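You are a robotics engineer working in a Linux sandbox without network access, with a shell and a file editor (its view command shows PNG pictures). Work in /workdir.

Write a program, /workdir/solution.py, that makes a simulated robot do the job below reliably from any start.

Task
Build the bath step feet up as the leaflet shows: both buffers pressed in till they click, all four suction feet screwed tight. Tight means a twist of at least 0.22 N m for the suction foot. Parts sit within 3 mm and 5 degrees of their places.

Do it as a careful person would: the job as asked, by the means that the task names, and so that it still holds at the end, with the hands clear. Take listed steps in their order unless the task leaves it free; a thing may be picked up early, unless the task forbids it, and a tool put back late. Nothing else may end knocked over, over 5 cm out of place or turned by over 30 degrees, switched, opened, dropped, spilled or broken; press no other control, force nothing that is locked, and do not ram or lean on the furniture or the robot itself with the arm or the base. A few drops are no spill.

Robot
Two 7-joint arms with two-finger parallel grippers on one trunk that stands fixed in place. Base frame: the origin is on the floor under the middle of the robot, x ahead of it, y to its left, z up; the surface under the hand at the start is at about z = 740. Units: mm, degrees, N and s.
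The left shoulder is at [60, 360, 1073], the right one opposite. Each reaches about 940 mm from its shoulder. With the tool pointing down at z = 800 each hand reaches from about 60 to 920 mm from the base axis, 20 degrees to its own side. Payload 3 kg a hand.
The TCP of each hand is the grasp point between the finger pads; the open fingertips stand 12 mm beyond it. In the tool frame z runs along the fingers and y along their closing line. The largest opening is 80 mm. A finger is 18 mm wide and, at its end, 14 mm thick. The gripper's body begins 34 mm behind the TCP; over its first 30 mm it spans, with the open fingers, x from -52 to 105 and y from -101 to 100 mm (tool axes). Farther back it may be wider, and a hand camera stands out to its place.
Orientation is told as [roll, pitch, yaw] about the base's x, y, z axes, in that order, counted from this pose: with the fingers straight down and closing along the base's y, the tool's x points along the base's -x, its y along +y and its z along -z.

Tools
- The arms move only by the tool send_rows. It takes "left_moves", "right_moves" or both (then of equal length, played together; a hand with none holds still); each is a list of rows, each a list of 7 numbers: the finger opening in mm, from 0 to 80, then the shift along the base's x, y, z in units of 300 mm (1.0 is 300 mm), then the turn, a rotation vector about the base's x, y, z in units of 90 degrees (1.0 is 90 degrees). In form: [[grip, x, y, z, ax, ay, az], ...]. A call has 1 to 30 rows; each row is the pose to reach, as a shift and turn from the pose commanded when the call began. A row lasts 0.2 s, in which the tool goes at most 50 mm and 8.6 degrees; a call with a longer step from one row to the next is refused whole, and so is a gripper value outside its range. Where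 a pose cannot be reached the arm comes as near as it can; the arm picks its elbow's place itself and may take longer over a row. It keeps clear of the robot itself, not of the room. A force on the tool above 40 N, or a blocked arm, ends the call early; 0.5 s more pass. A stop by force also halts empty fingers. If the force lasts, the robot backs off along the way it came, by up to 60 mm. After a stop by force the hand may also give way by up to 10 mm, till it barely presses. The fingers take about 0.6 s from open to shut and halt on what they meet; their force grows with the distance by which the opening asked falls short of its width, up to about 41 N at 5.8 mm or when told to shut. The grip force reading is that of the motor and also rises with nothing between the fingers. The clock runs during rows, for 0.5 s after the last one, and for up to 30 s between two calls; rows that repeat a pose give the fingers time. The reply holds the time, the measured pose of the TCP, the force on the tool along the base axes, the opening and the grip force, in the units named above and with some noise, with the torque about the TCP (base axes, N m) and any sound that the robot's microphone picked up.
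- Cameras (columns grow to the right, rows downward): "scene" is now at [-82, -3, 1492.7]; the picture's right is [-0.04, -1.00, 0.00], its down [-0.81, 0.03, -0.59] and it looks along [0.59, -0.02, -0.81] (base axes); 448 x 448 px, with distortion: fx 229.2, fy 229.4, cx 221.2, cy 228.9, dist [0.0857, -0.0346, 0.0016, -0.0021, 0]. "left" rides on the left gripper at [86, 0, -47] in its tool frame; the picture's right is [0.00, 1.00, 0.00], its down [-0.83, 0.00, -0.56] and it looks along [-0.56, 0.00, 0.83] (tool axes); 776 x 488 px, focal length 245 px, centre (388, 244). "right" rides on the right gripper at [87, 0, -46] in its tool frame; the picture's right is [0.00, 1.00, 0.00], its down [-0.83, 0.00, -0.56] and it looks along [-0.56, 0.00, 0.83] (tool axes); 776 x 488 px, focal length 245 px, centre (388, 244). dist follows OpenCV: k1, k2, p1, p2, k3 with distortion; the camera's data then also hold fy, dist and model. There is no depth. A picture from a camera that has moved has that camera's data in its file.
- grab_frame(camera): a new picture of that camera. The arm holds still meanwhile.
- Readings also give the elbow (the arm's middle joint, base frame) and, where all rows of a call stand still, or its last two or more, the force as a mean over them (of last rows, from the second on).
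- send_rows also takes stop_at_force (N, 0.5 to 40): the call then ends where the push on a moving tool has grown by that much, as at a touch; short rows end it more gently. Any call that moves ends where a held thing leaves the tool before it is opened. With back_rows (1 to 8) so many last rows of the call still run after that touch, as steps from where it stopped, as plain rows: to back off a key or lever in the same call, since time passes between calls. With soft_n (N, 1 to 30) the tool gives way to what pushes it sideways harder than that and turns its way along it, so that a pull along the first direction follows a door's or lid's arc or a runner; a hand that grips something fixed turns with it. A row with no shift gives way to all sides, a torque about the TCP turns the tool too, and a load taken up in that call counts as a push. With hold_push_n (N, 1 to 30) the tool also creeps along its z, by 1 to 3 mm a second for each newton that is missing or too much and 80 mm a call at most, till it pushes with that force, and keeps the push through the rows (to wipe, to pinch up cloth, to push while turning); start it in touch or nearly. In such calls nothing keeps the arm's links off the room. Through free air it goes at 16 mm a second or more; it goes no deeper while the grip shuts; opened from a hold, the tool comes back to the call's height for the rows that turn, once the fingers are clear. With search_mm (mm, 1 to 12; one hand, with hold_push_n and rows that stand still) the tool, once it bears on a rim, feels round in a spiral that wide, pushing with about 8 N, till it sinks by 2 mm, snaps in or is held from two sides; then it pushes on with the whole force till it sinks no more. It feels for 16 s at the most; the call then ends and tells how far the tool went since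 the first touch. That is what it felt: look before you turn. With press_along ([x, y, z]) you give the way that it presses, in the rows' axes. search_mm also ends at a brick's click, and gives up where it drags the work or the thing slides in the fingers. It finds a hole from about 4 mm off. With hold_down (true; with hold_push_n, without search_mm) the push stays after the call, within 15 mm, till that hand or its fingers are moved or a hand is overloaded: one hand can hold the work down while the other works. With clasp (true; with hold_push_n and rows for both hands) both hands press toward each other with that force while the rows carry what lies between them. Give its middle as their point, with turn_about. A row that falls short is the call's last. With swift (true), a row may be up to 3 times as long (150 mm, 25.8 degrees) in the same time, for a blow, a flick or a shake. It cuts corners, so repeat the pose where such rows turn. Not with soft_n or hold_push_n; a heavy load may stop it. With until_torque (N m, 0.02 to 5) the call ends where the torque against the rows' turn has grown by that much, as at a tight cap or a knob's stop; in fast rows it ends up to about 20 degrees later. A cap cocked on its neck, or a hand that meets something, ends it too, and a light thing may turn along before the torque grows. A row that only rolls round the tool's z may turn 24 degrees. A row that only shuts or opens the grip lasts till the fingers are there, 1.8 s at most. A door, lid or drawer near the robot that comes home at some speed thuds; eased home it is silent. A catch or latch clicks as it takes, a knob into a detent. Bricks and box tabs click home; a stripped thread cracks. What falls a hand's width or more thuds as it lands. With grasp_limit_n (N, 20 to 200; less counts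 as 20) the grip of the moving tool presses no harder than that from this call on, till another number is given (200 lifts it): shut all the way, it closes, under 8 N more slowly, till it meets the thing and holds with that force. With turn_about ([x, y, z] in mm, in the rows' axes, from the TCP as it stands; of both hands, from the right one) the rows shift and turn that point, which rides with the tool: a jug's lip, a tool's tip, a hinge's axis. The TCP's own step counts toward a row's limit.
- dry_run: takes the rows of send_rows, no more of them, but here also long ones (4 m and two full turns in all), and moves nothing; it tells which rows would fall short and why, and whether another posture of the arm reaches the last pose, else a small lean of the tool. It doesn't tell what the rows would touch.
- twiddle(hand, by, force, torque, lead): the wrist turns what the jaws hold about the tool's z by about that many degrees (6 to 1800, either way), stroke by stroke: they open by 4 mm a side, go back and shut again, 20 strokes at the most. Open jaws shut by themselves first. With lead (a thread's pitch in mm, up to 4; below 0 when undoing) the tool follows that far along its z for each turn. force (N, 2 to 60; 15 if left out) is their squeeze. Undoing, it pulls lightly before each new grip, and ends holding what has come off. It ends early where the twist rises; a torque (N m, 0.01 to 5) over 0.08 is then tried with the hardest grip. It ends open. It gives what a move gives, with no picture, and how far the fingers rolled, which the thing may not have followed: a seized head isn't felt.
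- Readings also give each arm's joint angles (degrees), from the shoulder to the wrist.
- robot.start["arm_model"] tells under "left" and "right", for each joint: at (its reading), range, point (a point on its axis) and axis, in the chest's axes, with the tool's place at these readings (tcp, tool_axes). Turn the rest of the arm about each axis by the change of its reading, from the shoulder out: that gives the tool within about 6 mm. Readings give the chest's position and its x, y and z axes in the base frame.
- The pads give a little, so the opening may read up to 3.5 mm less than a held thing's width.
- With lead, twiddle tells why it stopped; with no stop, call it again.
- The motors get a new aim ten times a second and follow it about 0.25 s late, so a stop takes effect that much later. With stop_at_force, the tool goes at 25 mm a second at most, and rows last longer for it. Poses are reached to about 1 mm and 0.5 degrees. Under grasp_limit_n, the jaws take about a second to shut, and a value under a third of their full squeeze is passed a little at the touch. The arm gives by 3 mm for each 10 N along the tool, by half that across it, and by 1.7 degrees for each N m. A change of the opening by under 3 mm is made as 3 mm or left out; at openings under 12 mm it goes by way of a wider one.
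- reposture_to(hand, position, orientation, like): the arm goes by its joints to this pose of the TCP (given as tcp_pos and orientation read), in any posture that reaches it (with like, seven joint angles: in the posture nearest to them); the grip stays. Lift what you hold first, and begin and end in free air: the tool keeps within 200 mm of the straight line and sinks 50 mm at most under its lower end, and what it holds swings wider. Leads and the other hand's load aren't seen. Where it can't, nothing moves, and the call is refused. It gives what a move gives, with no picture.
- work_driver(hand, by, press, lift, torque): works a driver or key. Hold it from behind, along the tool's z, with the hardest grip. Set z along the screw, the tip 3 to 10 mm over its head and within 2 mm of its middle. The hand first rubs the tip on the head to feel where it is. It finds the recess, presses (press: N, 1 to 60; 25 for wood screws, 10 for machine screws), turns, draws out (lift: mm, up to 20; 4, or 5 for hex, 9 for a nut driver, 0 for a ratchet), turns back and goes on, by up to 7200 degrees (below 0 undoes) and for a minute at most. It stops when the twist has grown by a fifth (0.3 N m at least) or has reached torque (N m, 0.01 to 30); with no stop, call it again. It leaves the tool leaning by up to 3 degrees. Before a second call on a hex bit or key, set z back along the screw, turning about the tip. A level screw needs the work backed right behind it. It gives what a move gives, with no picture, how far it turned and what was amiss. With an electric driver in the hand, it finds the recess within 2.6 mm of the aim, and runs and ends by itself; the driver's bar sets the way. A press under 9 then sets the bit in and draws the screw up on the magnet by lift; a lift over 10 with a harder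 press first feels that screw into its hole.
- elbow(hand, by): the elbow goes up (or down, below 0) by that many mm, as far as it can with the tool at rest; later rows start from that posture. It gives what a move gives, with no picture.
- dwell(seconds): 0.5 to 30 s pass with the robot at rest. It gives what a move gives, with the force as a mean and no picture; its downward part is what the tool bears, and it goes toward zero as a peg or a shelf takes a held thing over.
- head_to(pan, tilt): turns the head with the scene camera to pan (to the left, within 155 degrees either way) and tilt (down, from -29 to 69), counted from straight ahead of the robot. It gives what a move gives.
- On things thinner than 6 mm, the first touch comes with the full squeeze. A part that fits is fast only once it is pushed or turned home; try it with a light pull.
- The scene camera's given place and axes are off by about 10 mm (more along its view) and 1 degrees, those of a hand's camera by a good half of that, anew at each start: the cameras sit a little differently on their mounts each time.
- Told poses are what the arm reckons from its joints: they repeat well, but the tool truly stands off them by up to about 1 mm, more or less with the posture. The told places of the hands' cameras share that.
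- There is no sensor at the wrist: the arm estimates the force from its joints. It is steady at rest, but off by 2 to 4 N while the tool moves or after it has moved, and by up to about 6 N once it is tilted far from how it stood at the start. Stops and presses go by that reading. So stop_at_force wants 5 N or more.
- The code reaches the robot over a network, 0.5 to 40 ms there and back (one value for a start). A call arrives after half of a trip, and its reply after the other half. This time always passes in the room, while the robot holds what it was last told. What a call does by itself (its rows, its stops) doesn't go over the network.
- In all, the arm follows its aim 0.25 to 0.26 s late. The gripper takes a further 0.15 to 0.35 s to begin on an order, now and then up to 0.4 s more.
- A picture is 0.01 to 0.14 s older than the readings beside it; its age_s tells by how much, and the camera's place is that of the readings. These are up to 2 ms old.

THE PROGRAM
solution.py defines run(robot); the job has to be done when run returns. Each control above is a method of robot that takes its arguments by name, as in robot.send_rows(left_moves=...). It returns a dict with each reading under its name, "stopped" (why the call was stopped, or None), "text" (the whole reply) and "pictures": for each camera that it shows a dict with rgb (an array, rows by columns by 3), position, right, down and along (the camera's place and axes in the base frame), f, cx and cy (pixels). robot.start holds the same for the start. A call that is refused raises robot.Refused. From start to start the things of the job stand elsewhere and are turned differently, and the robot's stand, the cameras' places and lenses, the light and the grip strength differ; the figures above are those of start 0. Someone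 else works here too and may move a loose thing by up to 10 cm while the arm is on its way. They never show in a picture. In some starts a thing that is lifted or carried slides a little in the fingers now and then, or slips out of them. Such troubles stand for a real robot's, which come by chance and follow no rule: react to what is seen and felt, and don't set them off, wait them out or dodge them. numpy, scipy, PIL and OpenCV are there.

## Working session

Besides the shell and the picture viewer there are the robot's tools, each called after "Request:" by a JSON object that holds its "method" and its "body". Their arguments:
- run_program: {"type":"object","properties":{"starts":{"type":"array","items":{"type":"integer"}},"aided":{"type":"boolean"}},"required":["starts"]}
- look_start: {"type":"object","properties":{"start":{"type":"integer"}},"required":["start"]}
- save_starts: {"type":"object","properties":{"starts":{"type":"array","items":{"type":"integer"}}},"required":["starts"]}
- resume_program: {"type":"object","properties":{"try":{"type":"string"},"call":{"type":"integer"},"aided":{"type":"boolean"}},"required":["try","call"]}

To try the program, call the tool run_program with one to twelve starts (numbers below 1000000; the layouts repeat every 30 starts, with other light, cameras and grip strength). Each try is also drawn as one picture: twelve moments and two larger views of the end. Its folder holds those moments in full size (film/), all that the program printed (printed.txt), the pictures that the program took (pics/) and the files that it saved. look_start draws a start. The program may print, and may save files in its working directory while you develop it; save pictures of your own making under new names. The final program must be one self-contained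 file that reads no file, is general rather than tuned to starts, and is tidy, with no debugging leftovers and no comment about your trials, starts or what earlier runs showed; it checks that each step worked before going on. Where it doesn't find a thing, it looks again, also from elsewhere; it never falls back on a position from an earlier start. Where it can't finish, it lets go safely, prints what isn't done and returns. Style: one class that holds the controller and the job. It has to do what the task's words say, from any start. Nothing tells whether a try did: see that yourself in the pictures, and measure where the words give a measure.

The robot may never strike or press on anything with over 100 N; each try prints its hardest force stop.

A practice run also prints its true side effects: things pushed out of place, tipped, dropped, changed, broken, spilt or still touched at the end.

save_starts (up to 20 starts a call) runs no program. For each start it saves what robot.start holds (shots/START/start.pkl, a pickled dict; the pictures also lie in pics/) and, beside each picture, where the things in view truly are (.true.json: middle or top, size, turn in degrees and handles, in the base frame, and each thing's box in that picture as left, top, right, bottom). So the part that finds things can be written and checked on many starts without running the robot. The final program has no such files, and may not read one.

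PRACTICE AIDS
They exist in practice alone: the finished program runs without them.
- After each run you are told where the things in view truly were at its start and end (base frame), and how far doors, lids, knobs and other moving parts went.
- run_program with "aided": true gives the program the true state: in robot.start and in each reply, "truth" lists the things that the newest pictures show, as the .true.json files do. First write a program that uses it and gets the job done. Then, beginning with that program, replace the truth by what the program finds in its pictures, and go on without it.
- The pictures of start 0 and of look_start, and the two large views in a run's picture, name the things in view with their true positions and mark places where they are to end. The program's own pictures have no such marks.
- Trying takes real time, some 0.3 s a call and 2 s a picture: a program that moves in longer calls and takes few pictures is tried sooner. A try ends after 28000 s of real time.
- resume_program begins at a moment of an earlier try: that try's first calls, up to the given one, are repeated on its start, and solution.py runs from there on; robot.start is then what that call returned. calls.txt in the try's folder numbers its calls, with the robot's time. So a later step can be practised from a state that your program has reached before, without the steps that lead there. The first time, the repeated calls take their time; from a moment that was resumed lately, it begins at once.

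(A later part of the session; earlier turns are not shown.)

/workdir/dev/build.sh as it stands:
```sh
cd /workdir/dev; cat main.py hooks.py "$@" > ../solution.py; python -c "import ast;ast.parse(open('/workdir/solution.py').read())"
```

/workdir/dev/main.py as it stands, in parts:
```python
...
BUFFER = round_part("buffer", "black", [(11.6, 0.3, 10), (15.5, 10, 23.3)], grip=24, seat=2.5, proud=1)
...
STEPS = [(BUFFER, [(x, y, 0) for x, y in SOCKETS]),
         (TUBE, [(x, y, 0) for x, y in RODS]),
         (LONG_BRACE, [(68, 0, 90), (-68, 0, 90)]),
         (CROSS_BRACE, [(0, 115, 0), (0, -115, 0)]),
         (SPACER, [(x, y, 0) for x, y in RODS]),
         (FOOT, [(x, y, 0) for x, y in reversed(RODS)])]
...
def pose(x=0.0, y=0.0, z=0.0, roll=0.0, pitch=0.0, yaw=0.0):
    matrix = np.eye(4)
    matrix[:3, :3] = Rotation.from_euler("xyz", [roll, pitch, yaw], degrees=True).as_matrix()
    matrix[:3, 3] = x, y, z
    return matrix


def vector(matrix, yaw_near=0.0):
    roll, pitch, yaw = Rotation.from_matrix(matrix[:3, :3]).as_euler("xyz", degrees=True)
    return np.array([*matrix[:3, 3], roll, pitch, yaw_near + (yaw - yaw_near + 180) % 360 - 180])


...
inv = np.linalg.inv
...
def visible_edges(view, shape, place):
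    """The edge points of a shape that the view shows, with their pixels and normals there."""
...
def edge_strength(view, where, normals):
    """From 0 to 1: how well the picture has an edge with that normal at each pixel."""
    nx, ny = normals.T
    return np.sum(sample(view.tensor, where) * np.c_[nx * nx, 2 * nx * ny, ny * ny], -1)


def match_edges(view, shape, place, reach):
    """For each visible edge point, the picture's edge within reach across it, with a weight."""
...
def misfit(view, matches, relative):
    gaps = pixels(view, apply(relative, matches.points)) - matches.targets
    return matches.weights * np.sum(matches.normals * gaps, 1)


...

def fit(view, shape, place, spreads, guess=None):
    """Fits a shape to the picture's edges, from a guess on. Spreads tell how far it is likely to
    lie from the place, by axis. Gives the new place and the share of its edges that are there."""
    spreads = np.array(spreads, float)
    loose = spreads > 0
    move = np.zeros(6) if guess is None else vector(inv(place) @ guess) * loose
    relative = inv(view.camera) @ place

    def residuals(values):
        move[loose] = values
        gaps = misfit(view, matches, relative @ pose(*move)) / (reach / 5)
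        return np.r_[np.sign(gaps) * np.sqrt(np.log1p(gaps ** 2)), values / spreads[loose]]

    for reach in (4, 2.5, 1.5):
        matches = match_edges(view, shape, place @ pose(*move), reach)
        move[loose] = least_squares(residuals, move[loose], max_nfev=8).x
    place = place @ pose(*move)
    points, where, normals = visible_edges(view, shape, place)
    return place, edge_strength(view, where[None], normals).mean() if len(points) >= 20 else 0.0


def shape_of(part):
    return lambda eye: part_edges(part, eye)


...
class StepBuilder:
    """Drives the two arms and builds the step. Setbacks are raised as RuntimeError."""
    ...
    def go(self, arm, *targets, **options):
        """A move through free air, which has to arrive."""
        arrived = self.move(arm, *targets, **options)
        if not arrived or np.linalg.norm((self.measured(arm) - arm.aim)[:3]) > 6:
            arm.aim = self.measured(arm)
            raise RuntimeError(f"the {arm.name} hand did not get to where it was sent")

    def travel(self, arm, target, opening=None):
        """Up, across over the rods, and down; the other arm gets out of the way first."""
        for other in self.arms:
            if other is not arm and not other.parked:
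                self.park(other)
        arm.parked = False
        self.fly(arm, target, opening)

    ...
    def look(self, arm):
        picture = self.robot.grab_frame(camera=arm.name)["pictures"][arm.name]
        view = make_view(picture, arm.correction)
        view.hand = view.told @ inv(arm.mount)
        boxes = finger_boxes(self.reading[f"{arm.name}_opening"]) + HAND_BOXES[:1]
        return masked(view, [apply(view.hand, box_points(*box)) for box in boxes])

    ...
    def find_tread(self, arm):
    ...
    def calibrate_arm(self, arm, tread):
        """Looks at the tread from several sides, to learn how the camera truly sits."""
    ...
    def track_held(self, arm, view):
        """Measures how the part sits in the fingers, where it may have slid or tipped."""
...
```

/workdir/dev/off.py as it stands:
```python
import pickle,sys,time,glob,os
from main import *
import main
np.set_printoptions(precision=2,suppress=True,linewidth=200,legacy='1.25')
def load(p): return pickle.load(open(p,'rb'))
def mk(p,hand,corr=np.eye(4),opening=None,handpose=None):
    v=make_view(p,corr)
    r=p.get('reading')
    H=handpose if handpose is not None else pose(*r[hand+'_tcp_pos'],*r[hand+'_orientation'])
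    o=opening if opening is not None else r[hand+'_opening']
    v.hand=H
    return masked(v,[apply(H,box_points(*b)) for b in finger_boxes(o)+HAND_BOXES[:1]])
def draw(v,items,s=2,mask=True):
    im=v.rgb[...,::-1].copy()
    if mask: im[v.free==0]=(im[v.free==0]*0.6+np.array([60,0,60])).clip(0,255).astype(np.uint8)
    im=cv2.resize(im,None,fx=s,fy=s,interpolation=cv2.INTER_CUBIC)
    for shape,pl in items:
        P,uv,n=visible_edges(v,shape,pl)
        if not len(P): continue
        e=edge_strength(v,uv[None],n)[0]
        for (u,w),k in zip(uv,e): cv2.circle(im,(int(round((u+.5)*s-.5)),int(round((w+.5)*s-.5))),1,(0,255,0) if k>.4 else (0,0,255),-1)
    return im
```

```bash
cd /workdir; cut -c1-215 runs/015_start2/printed.txt | sed -n 1,175p | grep -v "PIC"; ls runs/015_start2/pics | head -8
```

```text
  #1 t2.0 park<travel l [519.4 480.3 1010.0] [-0.1 0.0 0.1] F[0.1 -0.2 -2.1] T[0.12 -0.02 -0.14] o79.9
  #2 t4.1 travel<find_tread r [570.6 2.5 979.7] [-0.1 0.1 0.0] F[1.8 0.4 -0.2] T[-0.05 0.16 0.06] o79.9
  #4 t8.8 travel<calibrate_arm r [562.3 -39.7 931.4] [0.0 0.0 -80.0] F[0.1 -0.3 -0.3] T[0.05 -0.01 0.09] o79.9
  #6 t14.2 travel<calibrate_arm r [592.3 -40.1 946.7] [0.1 32.2 0.1] F[1.5 1.1 0.3] T[-0.09 0.07 -0.1] o79.9
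  #8 t20.1 travel<calibrate_arm r [562.5 -39.7 931.4] [0.0 -0.1 80.0] F[1.9 0.1 -0.4] T[0.05 0.27 0.02] o79.9
  #10 t25.6 travel<calibrate_arm r [502.3 -39.4 946.5] [0.0 -14.9 -0.2] F[0.9 -1.9 0.3] T[0.22 0.13 0.15] o79.9
* calibrate_arm ('right', array([-5.43,  0.01, -6.56, -0.14,  0.01, -0.49]), array([559.8 , -45.34, 752.8 ,   0.  ,   0.  ,   0.09])) cpu9.9
  #12 t30.4 travel<survey r [529.6 -336.2 987.6] [-0.1 -0.1 0.1] F[1.7 0.3 -0.2] T[0.04 0.08 0.01] o79.9
* survey buff(669,-250) buff(669,-315) cros(651,-377) cros(653,-444) suct(480,-420) suct(569,-250) suct(479,-250) suct(479,-335) cpu1.3
  #14 t33.5 park<travel r [520.0 -525.7 1010.0] [0.0 -0.1 0.1] F[0.8 -0.3 0.4] T[0.14 0.17 0.11] o79.9
  #15 t36.8 travel<calibrate_arm l [562.0 -39.9 931.5] [0.2 0.1 -80.2] F[-0.3 0.5 0.0] T[-0.04 -0.02 0.01] o79.9
  #17 t41.7 travel<calibrate_arm l [593.0 -39.6 946.6] [0.2 32.1 0.3] F[0.5 1.8 0.6] T[-0.09 -0.08 0.16] o79.9
  #19 t47.4 travel<calibrate_arm l [562.7 -39.4 932.0] [-0.1 0.0 80.0] F[0.8 4.4 0.5] T[-0.37 0.07 -0.08] o79.9
  #21 t52.0 travel<calibrate_arm l [502.8 -39.8 947.1] [0.0 -15.2 0.1] F[0.5 1.7 -1.4] T[-0.1 0.04 -0.19] o79.9
* calibrate_arm ('left', array([ 4.44, -8.26, -7.71, -0.04,  0.51, -0.01]), array([560.91, -43.54, 751.73,   0.  ,   0.  ,   0.31])) cpu8.6
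  #23 t57.0 travel<survey l [530.5 246.6 986.9] [-0.1 0.2 0.0] F[1.2 0.4 -1.4] T[0.09 0.12 -0.27] o79.9
* survey leg (551,161) leg (551,226) leg (481,161) leg (481,226) leg (475,341) leg (676,343) long(596,289) long(595,355) spac(700,227) spac(701,162) spac(630,227) spac(631,162) cpu2.7
  #25 t61.6 park<travel l [519.8 434.7 1010.1] [-0.2 0.2 0.0] F[0.0 0.4 0.0] T[0.0 -0.19 -0.15] o79.9
  #26 t63.3 travel<survey r [529.3 -335.7 988.0] [-0.1 -0.1 0.1] F[1.9 -0.3 0.0] T[0.09 0.21 0.01] o79.9
* survey buff(669,-250) buff(669,-315) cros(651,-377) cros(653,-445) suct(480,-420) suct(569,-250) suct(479,-250) suct(480,-335) cpu1.5
  #28 t67.4 travel<take r [668.8 -250.1 827.1] [-0.3 0.0 -44.9] F[1.1 0.1 0.3] T[-0.04 0.0 0.04] o49.0
* confirm ('buffer', array([ 669.16, -249.91,  752.8 ,    0.  ,    0.  ,    0.  ]), array([0.62]), '') cpu0.0
  #30 t68.2 take<place r [668.8 -250.2 811.2] [-0.3 0.0 -44.9] F[1.3 -0.7 -0.5] T[0.21 0.18 0.16] o49.0
  #31 t70.1 feel_down<take r [669.2 -250.3 777.3] [-0.3 0.0 -44.9] F[1.8 -0.7 0.2] T[0.01 0.16 0.03] o49.0
* confirm ('buffer', array([ 669.1 , -249.95,  752.8 ,    0.  ,    0.  ,    0.  ]), array([0.46]), '') cpu0.0
  #33 t71.9 take<place r [669.3 -250.3 777.3] [-0.3 0.0 -44.9] F[1.9 -0.8 0.3] T[0.02 0.17 0.04] o28.4
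* take ('buffer', array([ -0.67,   0.  , -24.44,   0.  ,  -0.07,   0.  ])) cpu1.7
  #34 t75.5 travel<line_up r [559.9 -90.7 807.0] [0.2 0.1 0.1] F[0.5 -0.4 -0.2] T[-0.05 0.01 0.1] o28.4
* track_held ('buffer', array([  3.59,   0.08, -26.7 ,   0.06,  -3.39,   0.  ]), array([0.4 , 0.49]), array([562.77, -90.35, 791.96]), '') cpu0.1
* track_tread (array([559.44, -45.34, 753.  ,   0.  ,   0.  ,   0.17]), array([0.56, 0.56])) cpu0.1
  #36 t76.7 travel<line_up r [557.8 -90.6 809.3] [-0.1 3.5 0.1] F[0.9 -1.2 0.5] T[0.17 0.08 -0.02] o28.4
* track_held ('buffer', array([  3.5 ,   0.15, -26.72,   0.13,  -3.15,   0.  ]), array([0.5, 0.5]), array([560.07, -90.61, 794.05]), '') cpu0.1
* track_tread (array([559.44, -45.34, 752.8 ,   0.  ,   0.  ,   0.17]), array([0.49, 0.49])) cpu0.0
  #38 t77.7 creep_to<put_on r [557.4 -90.8 803.9] [-0.1 3.0 0.1] F[1.0 -0.4 0.6] T[0.02 0.06 0.01] o28.4
  #39 t78.8 creep_to<put_on r [556.8 -89.9 798.1] [-0.1 3.4 0.1] F[0.7 -0.6 0.9] T[0.16 -0.04 0.04] o28.4
  #40 t79.5 creep_to<put_on r [557.0 -90.7 794.5] [-0.2 3.0 0.1] F[-0.1 0.2 0.7] T[0.15 0.02 0.12] o28.4
  #41 t80.9 feel_down<put_on r [557.3 -90.5 788.8] [-0.2 3.0 0.1] F[0.6 0.2 0.9] T[0.07 -0.03 0.08] o28.4 stopped in row 4 (right hand): touch
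  #42 t86.7 jiggle<put_on r [558.0 -90.6 788.8] [-0.2 3.1 0.1] F[-0.4 -0.1 5.8] T[0.08 0.04 0.15] o28.4
  #43 t87.8 feel_down<put_on r [558.0 -90.6 788.5] [-0.2 3.0 0.1] F[0.4 0.5 1.0] T[0.03 0.0 -0.05] o28.4 stopped in row 3 (right hand): touch
  #44 t93.5 jiggle<put_on r [558.4 -90.4 788.1] [-0.1 2.9 0.1] F[1.4 0.0 4.8] T[0.02 0.0 -0.01] o28.4
  #45 t94.6 feel_down<put_on r [557.5 -90.0 788.3] [-0.1 3.0 0.1] F[1.0 1.5 1.8] T[-0.12 0.12 0.09] o28.4 stopped in row 3 (right hand): touch
  #46 t100.3 jiggle<put_on r [559.3 -90.4 787.4] [-0.1 2.7 0.0] F[4.4 0.8 4.8] T[-0.23 0.13 0.08] o28.4
  #47 t101.5 feel_down<put_on r [558.4 -90.4 787.8] [-0.1 3.0 0.1] F[1.7 1.1 2.5] T[-0.19 0.05 0.05] o28.4 stopped in row 3 (right hand): touch
  #48 t107.2 jiggle<put_on r [559.3 -90.6 787.4] [-0.1 2.8 0.1] F[2.4 0.0 6.2] T[-0.15 0.04 0.03] o28.4
  #49 t108.2 travel<line_up r [556.1 -90.5 808.8] [-0.1 3.0 0.1] F[0.4 -0.9 -0.4] T[0.13 -0.01 0.01] o28.4
* track_held ('buffer', array([  0.85,   0.15, -26.4 ,   0.15,   7.12,   0.02]), array([0.26, 0.51]), array([557.83, -90.42, 793.88]), '') cpu0.1
* track_tread (array([559.44, -45.34, 752.8 ,   0.  ,   0.  ,   0.17]), array([0.54, 0.54])) cpu0.0
  #51 t110.7 travel<line_up r [554.0 -90.7 807.8] [-0.3 -7.1 0.4] F[0.3 -0.4 0.2] T[0.07 0.03 0.19] o28.4
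* track_held ('buffer', array([  1.35,   0.17, -26.64,   0.16,   7.05,   0.02]), array([0.47, 0.47]), array([558.99, -90.53, 793.19]), '') cpu0.1
* track_tread (array([559.44, -45.34, 752.8 ,   0.  ,   0.  ,   0.17]), array([0.5, 0.5])) cpu0.1
  #53 t111.6 creep_to<put_on r [553.8 -90.5 802.5] [-0.3 -7.1 0.4] F[0.2 -0.6 1.3] T[0.0 0.11 -0.01] o28.4
  #54 t112.3 creep_to<put_on r [553.8 -90.5 797.9] [-0.3 -7.1 -0.1] F[-0.9 -0.7 1.8] T[0.06 -0.06 0.16] o28.4
  #55 t113.0 creep_to<put_on r [555.8 -90.7 794.5] [0.2 -6.6 -0.2] F[0.2 -1.0 1.8] T[0.13 0.0 0.12] o28.4
  #56 t114.3 feel_down<put_on r [555.8 -90.5 788.4] [0.2 -6.6 -0.2] F[0.0 -0.5 1.2] T[-0.02 0.02 0.12] o28.4 stopped in row 4 (right hand): touch
  #57 t120.0 jiggle<put_on r [555.7 -90.3 788.4] [0.0 -6.7 0.0] F[-1.4 -1.7 7.5] T[0.12 0.02 0.06] o28.4
  #58 t121.2 feel_down<put_on r [555.8 -90.6 788.2] [-0.1 -6.7 -0.1] F[0.6 -1.0 0.9] T[0.12 0.09 0.13] o28.4 stopped in row 3 (right hand): touch
  #59 t126.9 jiggle<put_on r [556.4 -90.3 788.2] [-0.1 -6.9 -0.1] F[1.9 -0.6 5.1] T[0.07 0.08 0.01] o28.4
  #60 t127.9 feel_down<put_on r [555.9 -90.5 788.2] [-0.1 -6.8 -0.1] F[1.6 -0.7 1.6] T[0.05 0.05 0.02] o28.4 stopped in row 3 (right hand): touch
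  #61 t133.7 jiggle<put_on r [556.0 -90.1 788.3] [0.0 -6.9 -0.1] F[2.1 -0.9 7.2] T[0.13 0.06 0.04] o28.4
  #62 t134.8 feel_down<put_on r [555.5 -90.2 788.4] [0.2 -6.9 0.0] F[0.7 0.5 1.6] T[0.12 0.14 0.07] o28.4 stopped in row 3 (right hand): touch
  #63 t140.5 jiggle<put_on r [556.7 -90.5 787.7] [-0.1 -6.7 0.0] F[2.2 0.2 5.1] T[-0.09 0.12 -0.11] o28.4
  #64 t141.4 travel<line_up r [554.5 -90.8 807.9] [-0.6 -7.0 0.1] F[1.0 -0.7 -0.3] T[0.07 0.01 0.07] o28.4
* track_held ('buffer', array([  1.81,   0.08, -27.24,   0.19,   7.99,   0.03]), array([0.41, 0.47]), array([560.  , -91.14, 793.22]), '') cpu0.1
* track_tread (array([559.37, -45.83, 753.1 ,   0.  ,   0.  ,   0.14]), array([0.44, 0.56])) cpu0.1
  #66 t142.4 creep_to<put_on r [553.3 -91.1 803.1] [-0.6 -7.8 0.0] F[0.6 -1.2 -0.4] T[0.19 0.1 0.17] o28.4
  #67 t143.3 creep_to<put_on r [553.8 -90.4 797.9] [-0.1 -7.8 0.5] F[1.7 -0.8 -0.6] T[0.05 0.13 0.2] o28.4
  #68 t144.1 creep_to<put_on r [553.3 -90.2 793.8] [-0.1 -8.3 0.0] F[0.5 -1.0 0.0] T[0.09 0.01 0.14] o28.4
  #69 t145.4 feel_down<put_on r [553.9 -90.7 788.5] [-0.1 -8.3 0.0] F[0.4 -0.1 1.1] T[0.08 0.17 0.08] o28.4 stopped in row 4 (right hand): touch
  #70 t151.1 jiggle<put_on r [554.6 -90.5 788.1] [-0.1 -8.5 0.0] F[1.3 -0.8 4.7] T[0.08 0.09 0.17] o28.4
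  #71 t152.2 feel_down<put_on r [554.6 -90.5 788.1] [-0.1 -8.3 0.0] F[0.9 -0.6 0.7] T[0.07 0.08 0.05] o28.4 stopped in row 3 (right hand): touch
  #72 t158.0 jiggle<put_on r [554.6 -90.3 788.1] [0.0 -8.5 -0.1] F[1.1 -1.9 6.4] T[0.14 0.02 0.11] o28.4
  #73 t159.1 feel_down<put_on r [554.6 -90.3 788.0] [-0.1 -8.3 0.0] F[1.1 -0.5 1.0] T[-0.01 0.17 0.1] o28.4 stopped in row 3 (right hand): touch
  #74 t164.8 jiggle<put_on r [554.9 -90.3 787.9] [0.0 -8.5 -0.1] F[1.5 -1.4 4.7] T[0.18 0.09 0.03] o28.4
  #75 t165.9 feel_down<put_on r [554.1 -90.3 788.1] [-0.1 -8.3 0.0] F[0.4 -0.7 1.4] T[0.18 0.09 -0.02] o28.4 stopped in row 3 (right hand): touch
  #76 t171.7 jiggle<put_on r [555.0 -90.3 787.9] [0.0 -8.5 -0.1] F[1.0 -2.1 6.7] T[0.12 0.07 -0.04] o28.4
* put_on FAILED [0.44 0.56]
Trying again: the buffer does not go on.
  #77 t175.2 let_go<place r [669.0 -250.4 806.5] [0.1 0.3 -44.7] F[0.8 -0.6 0.1] T[0.15 0.08 0.01] o28.4
  #78 t178.2 feel_down<let_go r [669.2 -250.4 779.2] [0.1 0.3 -45.1] F[-0.2 -1.3 0.6] T[0.18 -0.01 0.05] o28.4 stopped in row 12 (right hand): touch
  #79 t179.3 release<let_go r [669.2 -250.4 779.2] [0.1 0.3 -45.1] F[-0.1 -1.2 0.5] T[0.19 -0.01 0.06] o44.6
  #80 t180.7 release<let_go r [668.5 -250.2 942.8] [0.1 0.3 -45.2] F[1.0 0.4 -1.0] T[-0.13 0.07 0.03] o44.6
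  #81 t182.6 travel<survey r [528.8 -335.7 987.3] [-0.1 -0.1 0.3] F[1.6 -0.9 0.7] T[0.14 0.08 -0.01] o79.9
* survey buff(665,-247) buff(668,-315) cros(651,-377) cros(653,-445) suct(569,-250) suct(480,-420) suct(479,-250) suct(479,-335) cpu1.8
  #83 t186.5 travel<take r [664.5 -246.7 826.4] [-0.2 -0.1 -29.9] F[0.8 0.2 -0.3] T[0.06 0.11 0.05] o49.0
* confirm ('buffer', array([ 665.38, -247.  ,  752.8 ,    0.  ,    0.  ,    0.  ]), array([0.57]), '') cpu0.0
  #85 t187.3 take<place r [665.7 -246.6 811.7] [-0.2 -0.1 -29.9] F[1.4 -0.4 0.2] T[0.02 0.08 0.13] o49.0
  #86 t189.3 feel_down<take r [664.9 -246.3 776.9] [-0.2 -0.1 -29.9] F[1.4 -0.2 2.4] T[0.04 0.04 0.08] o49.0
* confirm ('buffer', array([ 665.19, -247.07,  752.8 ,    0.  ,    0.  ,    0.  ]), array([0.45]), '') cpu0.0
  #88 t191.0 take<place r [664.8 -246.3 776.9] [-0.2 -0.1 -29.9] F[1.3 -0.2 2.3] T[0.05 0.0 0.08] o28.4
* take ('buffer', array([  0.25,   0.  , -24.14,   0.  ,   0.12,   0.  ])) cpu2.0
  #89 t194.4 travel<line_up r [558.3 -90.2 806.7] [-0.2 -0.4 0.2] F[1.1 -0.5 0.1] T[0.05 0.09 -0.01] o28.4
* track_held ('buffer', array([  2.48,  -0.03, -25.21,  -0.02,  -0.43,  -0.  ]), array([0.41, 0.48]), array([560.98, -90.15, 793.11]), '') cpu0.1
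* track_tread (array([559.53, -45.24, 752.87,   0.  ,   0.  ,   0.14]), array([0.55, 0.55])) cpu0.1
  #91 t195.4 creep_to<put_on r [557.1 -90.1 801.5] [-0.2 0.1 0.2] F[1.3 -0.3 0.3] T[-0.04 0.18 0.04] o28.4
  #92 t196.1 creep_to<put_on r [557.0 -89.8 797.0] [-0.2 0.6 0.1] F[1.3 -0.3 0.5] T[0.1 0.06 0.08] o28.4
  #93 t196.8 creep_to<put_on r [556.8 -90.4 793.3] [0.3 0.6 0.1] F[1.8 -0.7 0.7] T[0.22 0.25 0.17] o28.4
  #94 t198.7 feel_down<put_on r [558.2 -90.5 780.2] [0.3 0.5 0.2] F[2.3 -0.3 3.7] T[0.06 0.12 0.03] o29.5 stopped in row 5 (right hand): touch
* put_on ('buffer', array([557.18, -90.33, 780.65,  -0.02,   0.5 ,   0.11]), 'over seat', -0.4) cpu0.3
  #95 t199.8 click_home<mount r [556.8 -90.5 780.3] [0.3 0.5 0.2] F[1.5 -1.0 0.5] T[0.18 0.18 0.0] o46.8
  #96 t200.5 click_home<mount r [556.8 -90.6 799.3] [0.3 0.5 0.2] F[1.4 -0.3 0.6] T[0.14 0.1 0.04] o46.8
  #97 t202.0 click_home<mount r [555.8 -90.6 799.5] [-0.2 0.5 0.2] F[1.9 0.0 0.7] T[-0.01 0.21 0.05] o0.0
  #98 t203.4 feel_down<click_home r [556.0 -90.4 790.5] [-0.2 0.4 0.2] F[-0.7 -2.1 6.8] T[0.08 0.06 0.01] o0.0
  #99 t204.7 press<click_home r [556.1 -90.1 790.2] [-0.3 0.4 0.2] F[-6.1 -5.2 20.9] T[-0.02 0.16 0.0] o0.0
  #100 t206.0 press<click_home r [555.5 -90.4 789.4] [-0.2 0.3 0.2] F[-11.3 -8.8 34.9] T[-0.09 0.25 0.04] o0.0 heard: snap
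  #101 t206.9 press<click_home r [555.5 -90.4 789.6] [-0.2 0.4 0.2] F[1.4 -1.4 2.1] T[0.06 0.08 0.01] o0.0
  #102 t208.1 release<mount r [555.5 -90.4 789.6] [-0.2 0.4 0.2] F[1.5 -1.1 0.3] T[0.03 0.08 0.03] o15.8
  #103 t209.4 release<mount r [555.9 -90.9 942.4] [0.0 0.7 0.1] F[1.0 -1.3 0.1] T[0.16 0.1 0.04] o15.8
* mount =========== buffer (0, -45, 0) t=209.4 cpu5.9
  #104 t211.3 travel<survey r [528.6 -336.1 987.5] [0.1 0.2 -0.1] F[1.2 -0.9 -1.2] T[0.15 0.36 -0.02] o79.9
* survey buff(669,-315) cros(652,-377) cros(653,-444) suct(570,-250) suct(480,-420) suct(480,-250) suct(480,-335) cpu1.2
  #106 t215.5 travel<take r [668.4 -315.0 826.5] [0.1 0.2 59.9] F[0.6 0.2 1.9] T[-0.07 0.0 0.04] o49.0
* confirm ('buffer', array([ 669.38, -316.14,  752.8 ,    0.  ,    0.  ,    0.  ]), array([0.62]), '') cpu0.0
  #108 t216.3 take<place r [668.3 -316.1 812.2] [0.0 0.2 59.8] F[0.3 0.2 1.2] T[0.02 -0.01 0.11] o49.0
  #109 t218.4 feel_down<take r [668.6 -316.2 776.1] [0.0 0.2 59.8] F[1.8 -1.4 -0.6] T[0.24 0.29 -0.07] o49.0
* confirm ('buffer', array([ 669.34, -316.12,  752.8 ,    0.  ,    0.  ,    0.  ]), array([0.46]), '') cpu0.0
  #111 t220.2 take<place r [668.6 -316.2 775.9] [0.0 0.2 59.9] F[1.9 -1.3 -0.7] T[0.24 0.28 -0.05] o28.4
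* take ('buffer', array([  0.61,   0.  , -23.42,   0.  ,  -0.02,   0.  ])) cpu1.4
  #112 t224.7 travel<line_up r [557.5 -0.5 805.6] [0.1 0.2 -14.9] F[1.4 0.1 0.9] T[-0.02 0.16 -0.02] o29.5
* track_held ('buffer', array([  2.08,  -0.04, -23.89,   0.13,  -0.96,   0.  ]), array([0.45, 0.48]), array([559.53,  -0.72, 793.41]), '') cpu0.1
* track_tread (array([559.91, -44.92, 752.85,   0.  ,   0.  ,   0.07]), array([0.54, 0.54])) cpu0.1
  #114 t225.6 creep_to<put_on r [557.1 -0.5 800.3] [-0.1 1.1 -14.9] F[0.7 0.0 0.4] T[0.03 0.05 0.06] o29.9
  #115 t226.3 creep_to<put_on r [557.9 0.7 795.6] [-0.1 1.2 -14.9] F[0.6 -0.1 0.4] T[0.06 0.01 0.11] o29.9
  #116 t227.1 creep_to<put_on r [557.7 0.6 791.3] [-0.2 0.6 -15.2] F[0.4 -0.7 0.5] T[0.11 -0.07 0.04] o29.9
  #117 t228.6 feel_down<put_on r [558.4 0.4 779.3] [-0.2 0.4 -15.3] F[0.7 -0.7 4.7] T[0.01 -0.06 0.13] o29.9
* put_on ('buffer', array([558.  ,   0.32, 779.21,  -0.2 ,   0.96, -14.98]), 'over seat', 0.1) cpu0.2
  #118 t230.2 click_home<mount r [558.4 0.3 779.4] [-0.3 0.6 -15.2] F[0.0 0.2 0.7] T[0.02 0.04 0.11] o46.8
  #119 t230.9 click_home<mount r [558.3 0.1 798.7] [-0.3 0.6 -15.2] F[1.8 -0.5 1.4] T[0.04 0.22 -0.08] o46.8
  #120 t232.4 click_home<mount r [557.3 0.1 799.3] [-0.4 1.0 -15.3] F[1.8 -0.4 1.4] T[0.15 0.18 0.07] o0.0
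  #121 t233.7 feel_down<click_home r [557.7 0.1 790.5] [-0.3 0.9 -15.3] F[0.4 -1.3 6.2] T[0.05 0.07 -0.03] o0.0
  #122 t235.1 press<click_home r [557.7 0.3 790.0] [-0.4 0.8 -15.3] F[-0.8 -4.7 13.3] T[-0.1 -0.01 0.05] o0.0 heard: snap
  #123 t236.0 press<click_home r [557.3 -0.1 789.6] [-0.4 1.0 -15.3] F[1.0 -0.9 1.5] T[0.13 0.12 0.01] o0.0
  #124 t237.1 release<mount r [557.2 -0.0 789.6] [-0.4 1.0 -15.3] F[1.0 -1.0 1.0] T[0.12 0.12 0.01] o15.8
  #125 t238.4 release<mount r [557.1 -0.0 942.6] [-0.4 1.0 -15.3] F[0.6 -0.9 0.4] T[0.19 -0.01 -0.03] o15.8
* mount =========== buffer (0, 45, 0) t=238.4 cpu1.8
  #126 t241.7 park<travel r [518.9 -525.4 1010.2] [0.0 0.1 -0.2] F[0.5 0.2 0.2] T[0.02 0.01 0.1] o79.9
  #127 t243.4 travel<survey l [530.4 246.0 986.9] [-0.1 0.2 -0.1] F[-1.2 0.9 -1.6] T[-0.11 0.06 -0.09] o79.9
* survey leg (551,161) leg (551,226) leg (481,161) leg (481,226) leg (676,342) leg (677,285) long(596,289) long(595,355) spac(700,227) spac(631,162) spac(701,162) spac(630,227) cpu1.6
  #129 t248.0 travel<take l [550.5 161.9 847.6] [-0.2 0.2 -60.0] F[-0.6 1.7 1.4] T[-0.12 -0.01 -0.15] o46.1
* confirm ('leg tube', array([550.86, 161.73, 751.73,   0.  ,   0.  ,   0.  ]), array([0.53]), 'TRUE [550.0, 160.0, 777.0] yaw-90.0 tilt0') cpu0.0
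  #131 t248.8 take<place l [550.7 161.5 833.5] [-0.2 0.2 -60.0] F[-2.1 1.8 1.6] T[-0.19 -0.18 0.01] o46.1
  #132 t250.9 feel_down<take l [551.0 162.0 797.1] [-0.2 0.2 -60.0] F[-2.6 1.2 2.3] T[-0.03 -0.25 -0.19] o46.1
* confirm ('leg tube', array([550.31, 163.09, 751.73,   0.  ,   0.  ,   0.  ]), array([0.4]), 'TRUE [550.0, 160.0, 777.0] yaw-90.0 tilt0') cpu0.0
  #134 t252.8 take<place l [550.9 161.8 796.8] [-0.2 0.2 -60.0] F[-2.6 1.2 1.8] T[-0.04 -0.18 -0.2] o27.4
* take ('leg tube', array([ -0.3 ,   0.  , -45.03,   0.  ,  -0.3 ,   0.  ])) cpu1.8
  #135 t256.2 travel<line_up l [493.7 -159.1 931.2] [-0.2 0.5 0.2] F[-0.5 1.1 0.9] T[-0.11 -0.14 -0.15] o27.4
000_left.json
000_left.png
000_right.json
000_right.png
000_scene.json
000_scene.png
003_right.json
003_right.png
```

```bash
cd /workdir; cut -c1-215 runs/015_start2/printed.txt | sed -n 176,196p | grep -v "PIC"; grep -A12 "^z9[0-9][0-9] left" runs/010_start1/printed.txt | cut -c1-140 | head -8;  grep -h "^z[89]" runs/005_start0/printed.txt | cut -c1-140 | sed -n 1,40p | grep left | head -24
cat > dev/rp.py <<'E'
from off import *
PARTS={p.name:p for p,_ in STEPS}
def states(run):
    d=glob.glob(f'/workdir/runs/{run:03d}_*')[0]
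    S=pickle.load(open(d+'/states.pkl','rb'))
    for s in S: s['dir']=d
    return {s['n']:s for s in S}
def setup(s):
    """builder, arm and view as they were at that picture"""
    b=StepBuilder.__new__(StepBuilder); b.reading=s['reading']
    arm=Record(**s['arm']); arm.held=PARTS.get(arm.held); arm.loose=[(PARTS[n],q) for n,q in arm.loose]
    b.built=[(PARTS[n],q) for n,q in s['built']]; b.arms=[arm]
    pic=dict(s['pic']); pic['rgb']=cv2.imread(f"{s['dir']}/pics/{s['n']:03d}_{arm.name}.png")[...,::-1]
    b.robot=Record(grab_frame=lambda camera:{'pictures':{camera:pic}})
    return b,arm,b.look(arm)
def crop(im,box,s): return im[box[1]*s:box[3]*s,box[0]*s:box[2]*s]
def grid(ims,cols,out='/tmp/m.png'):
    H=max(i.shape[0] for i in ims); W=max(i.shape[1] for i in ims)
    ims=[cv2.copyMakeBorder(i,0,H-i.shape[0],0,W-i.shape[1],0) for i in ims]
    while len(ims)%cols: ims.append(np.zeros_like(ims[0]))
    cv2.imwrite(out,np.vstack([np.hstack(ims[i:i+cols]) for i in range(0,len(ims),cols)]))
E
cd dev; cat > t4.py <<'E'
from rp import *
S=states(15); ims=[]
for n in (32,35,50,90,113,136):
    b,arm,v=setup(S[n])
    if arm.held:
        b.track_held(arm,v); it=[(shape_of(arm.held),v.hand@arm.in_hand)]
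    else: it=[(shape_of(BUFFER),pose(669.1,-249.95,752.8))]
    v.rgb=(255*(v.rgb/255.)**.6).astype(np.uint8)
    ims.append(crop(draw(v,it,3),(320,230,500,400),3))
grid(ims,3)
E
python t4.py
```

```text
* track_held ('leg tube', array([  2.08,   0.18, -45.41,  -0.56,   0.14,   0.  ]), array([0.54, 0.55]), array([ 495.65, -158.67,  910.63]), 'TRUE [494.0, -160.0, 912.0] yaw-30.0 tilt1') cpu0.1
* track_tread (array([560.31, -42.92, 751.83,   0.  ,   0.  ,   0.3 ]), array([0.43, 0.55])) cpu0.1
  #137 t257.4 travel<line_up l [491.2 -159.0 931.6] [0.3 0.0 0.2] F[1.0 3.0 -0.7] T[-0.27 0.08 -0.2] o27.4
* track_held ('leg tube', array([  2.32,   0.12, -45.77,  -0.61,   0.55,  -0.  ]), array([0.54, 0.54]), array([ 493.68, -158.28,  910.85]), 'TRUE [491.0, -159.0, 912.0] yaw-30.0 tilt1') cpu0.1
* track_tread (array([560.4 , -43.04, 751.8 ,   0.  ,   0.  ,   0.28]), array([0.58, 0.58])) cpu0.1
  #139 t258.4 creep_to<put_on l [490.2 -158.8 926.0] [0.3 -0.5 0.2] F[-0.3 3.3 -0.7] T[-0.38 -0.07 -0.14] o27.4
  #140 t259.3 creep_to<put_on l [490.2 -159.5 920.3] [0.8 -0.5 0.2] F[-2.0 2.4 -0.7] T[-0.28 -0.18 -0.05] o27.4
  #141 t260.0 creep_to<put_on l [490.3 -159.4 916.3] [0.8 -0.5 0.2] F[-1.9 1.9 -0.2] T[-0.22 -0.19 -0.05] o27.4
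  #142 t261.7 feel_down<put_on l [491.3 -159.6 908.3] [0.8 -0.6 0.2] F[-1.4 1.0 0.9] T[-0.2 -0.32 -0.07] o27.4 stopped in row 6 (left hand): touch
  #143 t267.4 jiggle<put_on l [491.0 -159.3 908.1] [0.5 -0.7 0.3] F[-0.2 2.6 3.2] T[-0.13 -0.13 -0.02] o27.4
  #144 t268.8 feel_down<put_on l [491.1 -159.2 905.7] [0.6 -0.6 0.2] F[-1.1 2.0 -0.6] T[-0.16 -0.19 -0.02] o27.4 stopped in row 4 (left hand): touch
  #145 t274.5 jiggle<put_on l [490.8 -159.0 905.6] [0.5 -0.7 0.3] F[0.7 2.2 3.4] T[-0.21 -0.16 -0.05] o27.4
  #146 t275.6 feel_down<put_on l [490.8 -159.0 905.6] [0.6 -0.6 0.3] F[-0.3 2.2 1.4] T[-0.21 -0.14 -0.05] o27.4 stopped in row 3 (left hand): touch
  #147 t281.3 jiggle<put_on l [490.8 -159.0 905.5] [0.5 -0.7 0.3] F[-0.1 2.6 4.7] T[-0.18 -0.19 -0.09] o27.4
  #148 t282.5 feel_down<put_on l [491.1 -159.1 905.0] [0.6 -0.6 0.3] F[-0.8 1.3 -0.1] T[-0.18 -0.17 -0.05] o27.4 stopped in row 3 (left hand): touch
  #149 t288.2 jiggle<put_on l [491.0 -159.1 904.9] [0.6 -0.5 0.3] F[-2.5 2.9 4.2] T[-0.11 -0.13 -0.03] o27.4
  #150 t289.1 travel<line_up l [489.0 -158.1 929.0] [0.7 -0.5 0.3] F[-0.3 2.4 -6.2] T[-0.14 -0.12 -0.28] o27.4
* track_held ('leg tube', array([  2.46,   0.05, -45.63,  -0.72,   0.22,  -0.  ]), array([0.49, 0.49]), array([ 491.71, -157.61,  908.21]), 'TRUE [489.0, -159.0, 909.0] yaw-30.0 tilt1') cpu0.1
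z904 left t 102.3 [492.3, -160.7, 911.6] [0.0, -0.5, 0.0] F [-0.2, 3.4, 15.6] T [0.15, 0.13, 0.07] open 26.7 38.9 
z884 left t 104.2 [492.4, -160.7, 892.4] [-0.1, -0.5, 0.0] F [-2.1, 2.7, 15.4] T [-0.02, -0.05, 0.04] open 26.7 38.9 
z864 left t 106.2 [492.6, -160.7, 872.3] [-0.1, -0.4, 0.0] F [-2.0, 3.3, 15.0] T [-0.09, -0.08, 0.26] open 26.7 39.2 
z844 left t 108.1 [492.9, -160.5, 852.5] [-0.1, -0.5, 0.0] F [-1.4, 5.7, 16.7] T [0.05, 0.18, 0.05] open 26.7 38.7 
z829 left t 109.8 [492.9, -160.8, 837.2] [-0.1, -0.5, 0.0] F [-1.6, 4.7, 16.5] T [0.07, 0.02, 0.08] open 26.7 38.8 
tilt left t 116.5 [491.5, -159.6, 899.4] [0.0, 39.6, 90.2] F [-1.9, 0.1, 1.1] T [0.17, -0.12, 0.34] open 13.5 0.0 
z858 left t 120.0 [491.6, -160.4, 857.8] [0.0, 39.6, 90.1] F [-2.4, -0.1, 1.6] T [0.1, -0.01, 0.41] open 13.5 0.0 
z846 left t 121.6 [491.6, -160.4, 852.0] [0.0, 39.8, 90.1] F [-3.1, -1.5, 15.4] T [0.35, 0.11, 0.3] open 13.9 1.1 [ WARN:0@0.385] global loadsave.cpp:275 findDecoder imread_('/workdir/runs/015_start2/pics/032_right.png'): can't open/read file: check file path/integrity
Traceback (most recent call last):
  File "/workdir/dev/t4.py", line 4, in <module>
    b,arm,v=setup(S[n])
            ~~~~~^^^^^^
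  File "/workdir/dev/rp.py", line 13, in setup
    pic=dict(s['pic']); pic['rgb']=cv2.imread(f"{s['dir']}/pics/{s['n']:03d}_{arm.name}.png")[...,::-1]
                                   ~~~~~~~~~~~~~~~~~~~~~~~~~~~~~~~~~~~~~~~~~~~~~~~~~~~~~~~~~~^^^^^^^^^^
TypeError: 'NoneType' object is not subscriptable
```

```bash
cd /workdir; ls runs/015_start2/pics/*.png | xargs -n1 basename | tr '\n' ' '; grep PIC runs/015_start2/printed.txt | awk '{printf "%s ", $1}'
```

```text
000_left.png 000_right.png 000_scene.png 003_right.png 006_right.png 009_right.png 012_right.png 015_right.png 017_right.png 021_left.png 024_left.png 027_left.png 029_left.png 032_left.png 036_right.png 038_right.png 042_right.png 046_right.png 048_right.png 066_right.png 068_right.png 086_right.png 107_right.png 109_right.png 112_right.png 116_right.png 132_right.png 135_right.png 138_right.png 141_right.png 158_left.png 160_left.png 163_left.png 167_left.png 169_left.png 184_left.png 186_left.png #3 #5 #7 #9 #11 #13 #16 #18 #20 #22 #24 #27 #29 #32 #35 #37 #50 #52 #65 #82 #84 #87 #90 #105 #107 #110 #113 #128 #130 #133 #136 #138 #151 #153 
```

```bash
cd /workdir/dev; python - <<'E'
s=open('rp.py').read()
s=s.replace("    for s in S: s['dir']=d\n","    for s,f in zip(S,[f for f in sorted(glob.glob(d+'/pics/*.png'),key=lambda f:int(os.path.basename(f).split('_')[0])) if '/000_' not in f]): s['file']=f\n")
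s=s.replace("""f"{s['dir']}/pics/{s['n']:03d}_{arm.name}.png\"""","s['file']")
open('rp.py','w').write(s)
s=open('main.py').read()
a=s.index('def fit(view'); b=s.index('def shape_of')
s=s[:a]+'''def fit(view, shape, place, spreads, guess=None):
    """Fits a shape to the picture's edges, from a guess on. Spreads tell how far it is likely to
    lie from the place, by axis. Gives the new place and the share of its edges that are there."""
    spreads = np.array(spreads, float)
    axes = np.eye(6)[spreads > 0]
    prior = np.diag(1 / (axes @ spreads) ** 2)
    values = np.zeros(len(axes)) if guess is None else axes @ vector(inv(place) @ guess)
    relative = inv(view.camera) @ place
    for reach in (4, 2.5, 1.5, 1.5):
        matches = match_edges(view, shape, place @ pose(*values @ axes), reach)
        gaps, *nudged = [misfit(view, matches, relative @ pose(*values @ axes + nudge))
                         for nudge in (0, *0.01 * axes)]
        slopes = (np.array(nudged) - gaps) / 0.01
        step = np.zeros(len(axes))
        for _ in range(5):
            trusted = slopes / ((reach / 3) ** 2 + (gaps + step @ slopes) ** 2)
            step = -np.linalg.solve(trusted @ slopes.T + prior, trusted @ gaps + prior @ values)
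        values = values + step
    place = place @ pose(*values @ axes)
    points, where, normals = visible_edges(view, shape, place)
    return place, edge_strength(view, where[None], normals).mean() if len(points) >= 20 else 0.0


'''+s[b:]
open('main.py','w').write(s)
E
python t4.py && echo ok
```

```text
ok
```

View /tmp/m.png

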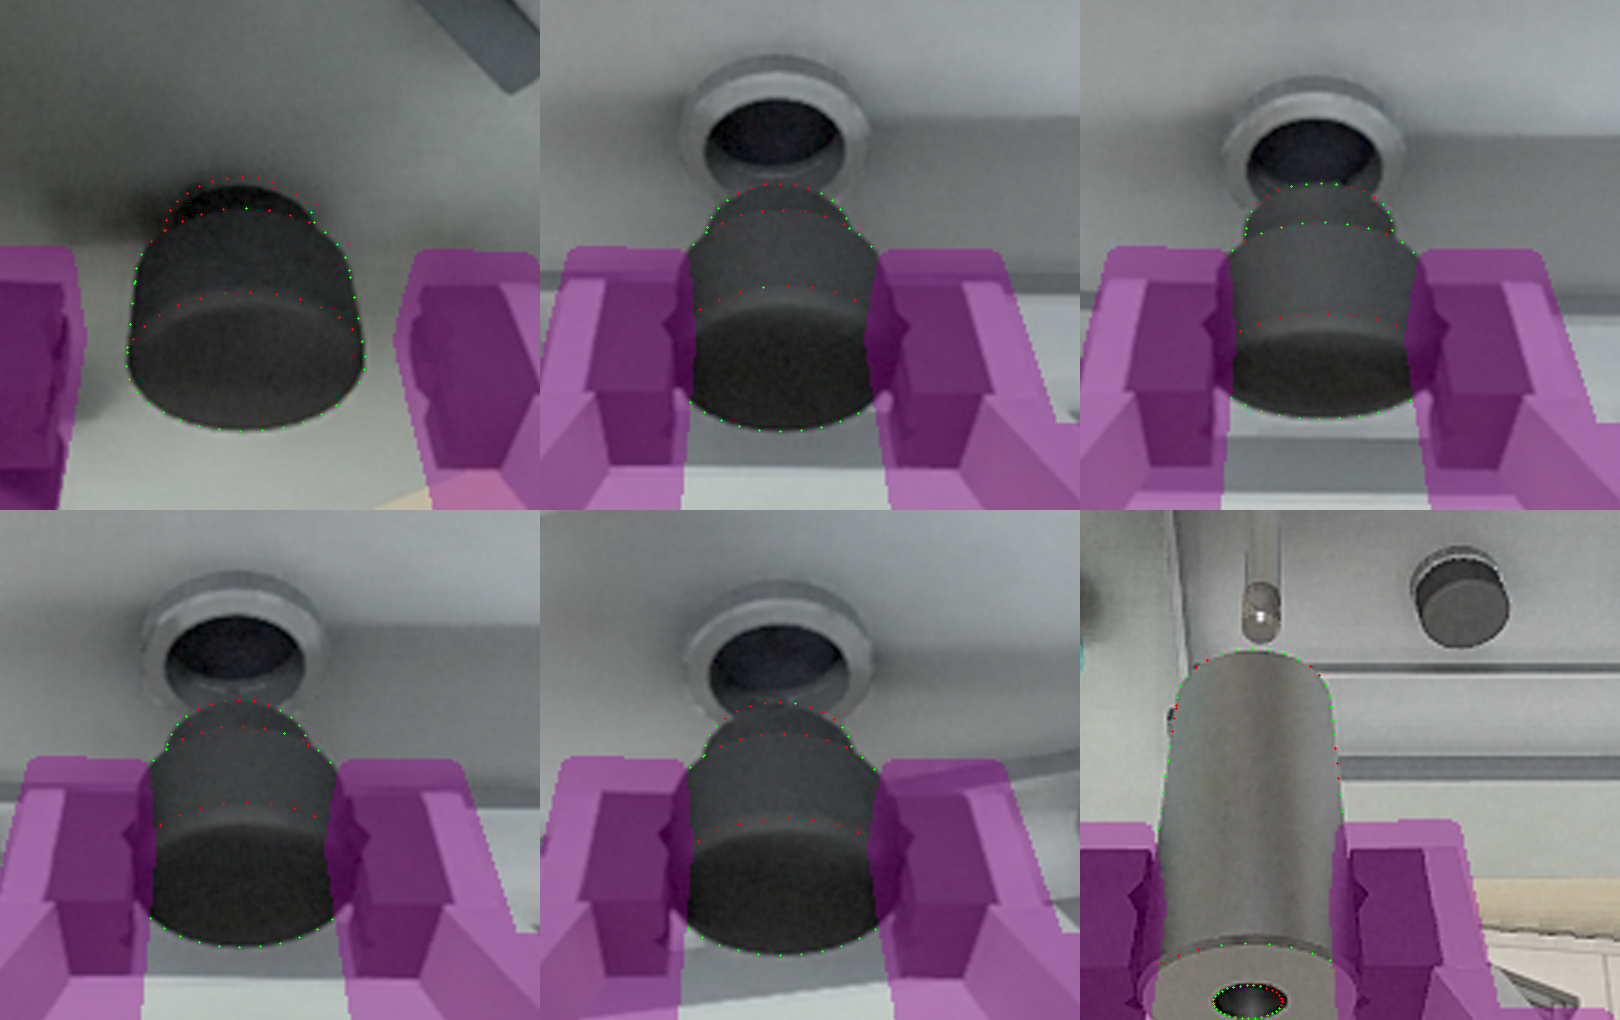

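```bash
cd /workdir/dev; cat > e1.py <<'E'
def job(self):
    tread = self.find_tread(self.arms[0])
    for arm, things in zip(self.arms, ([(670,-315,776),(480,-420,786)],[(700,225,776),(480,225,802)])):
        self.calibrate_arm(arm, tread)
        for x,y,z in things:
            self.travel(arm, np.array([x,y,z+20,0,0,90*arm.side]))
            for dz,lean in ((0,0),(20,0),(15,25),(20,50)):
                self.go(arm, np.array([x,y,z+dz,0,lean,90*arm.side]),rest=2); self.look(arm)
            self.travel(arm, np.array([x,y,z+20,0,0,0]))
            for dz,lean in ((0,0),(20,20)):
                self.go(arm, np.array([x,y,z+dz,0,lean,0]),rest=2); self.look(arm)
        self.travel(arm, np.array([560,-45,940,0,0,0]))
StepBuilder.run = job
E
sh build.sh e1.py
```

```text
(no output)
```

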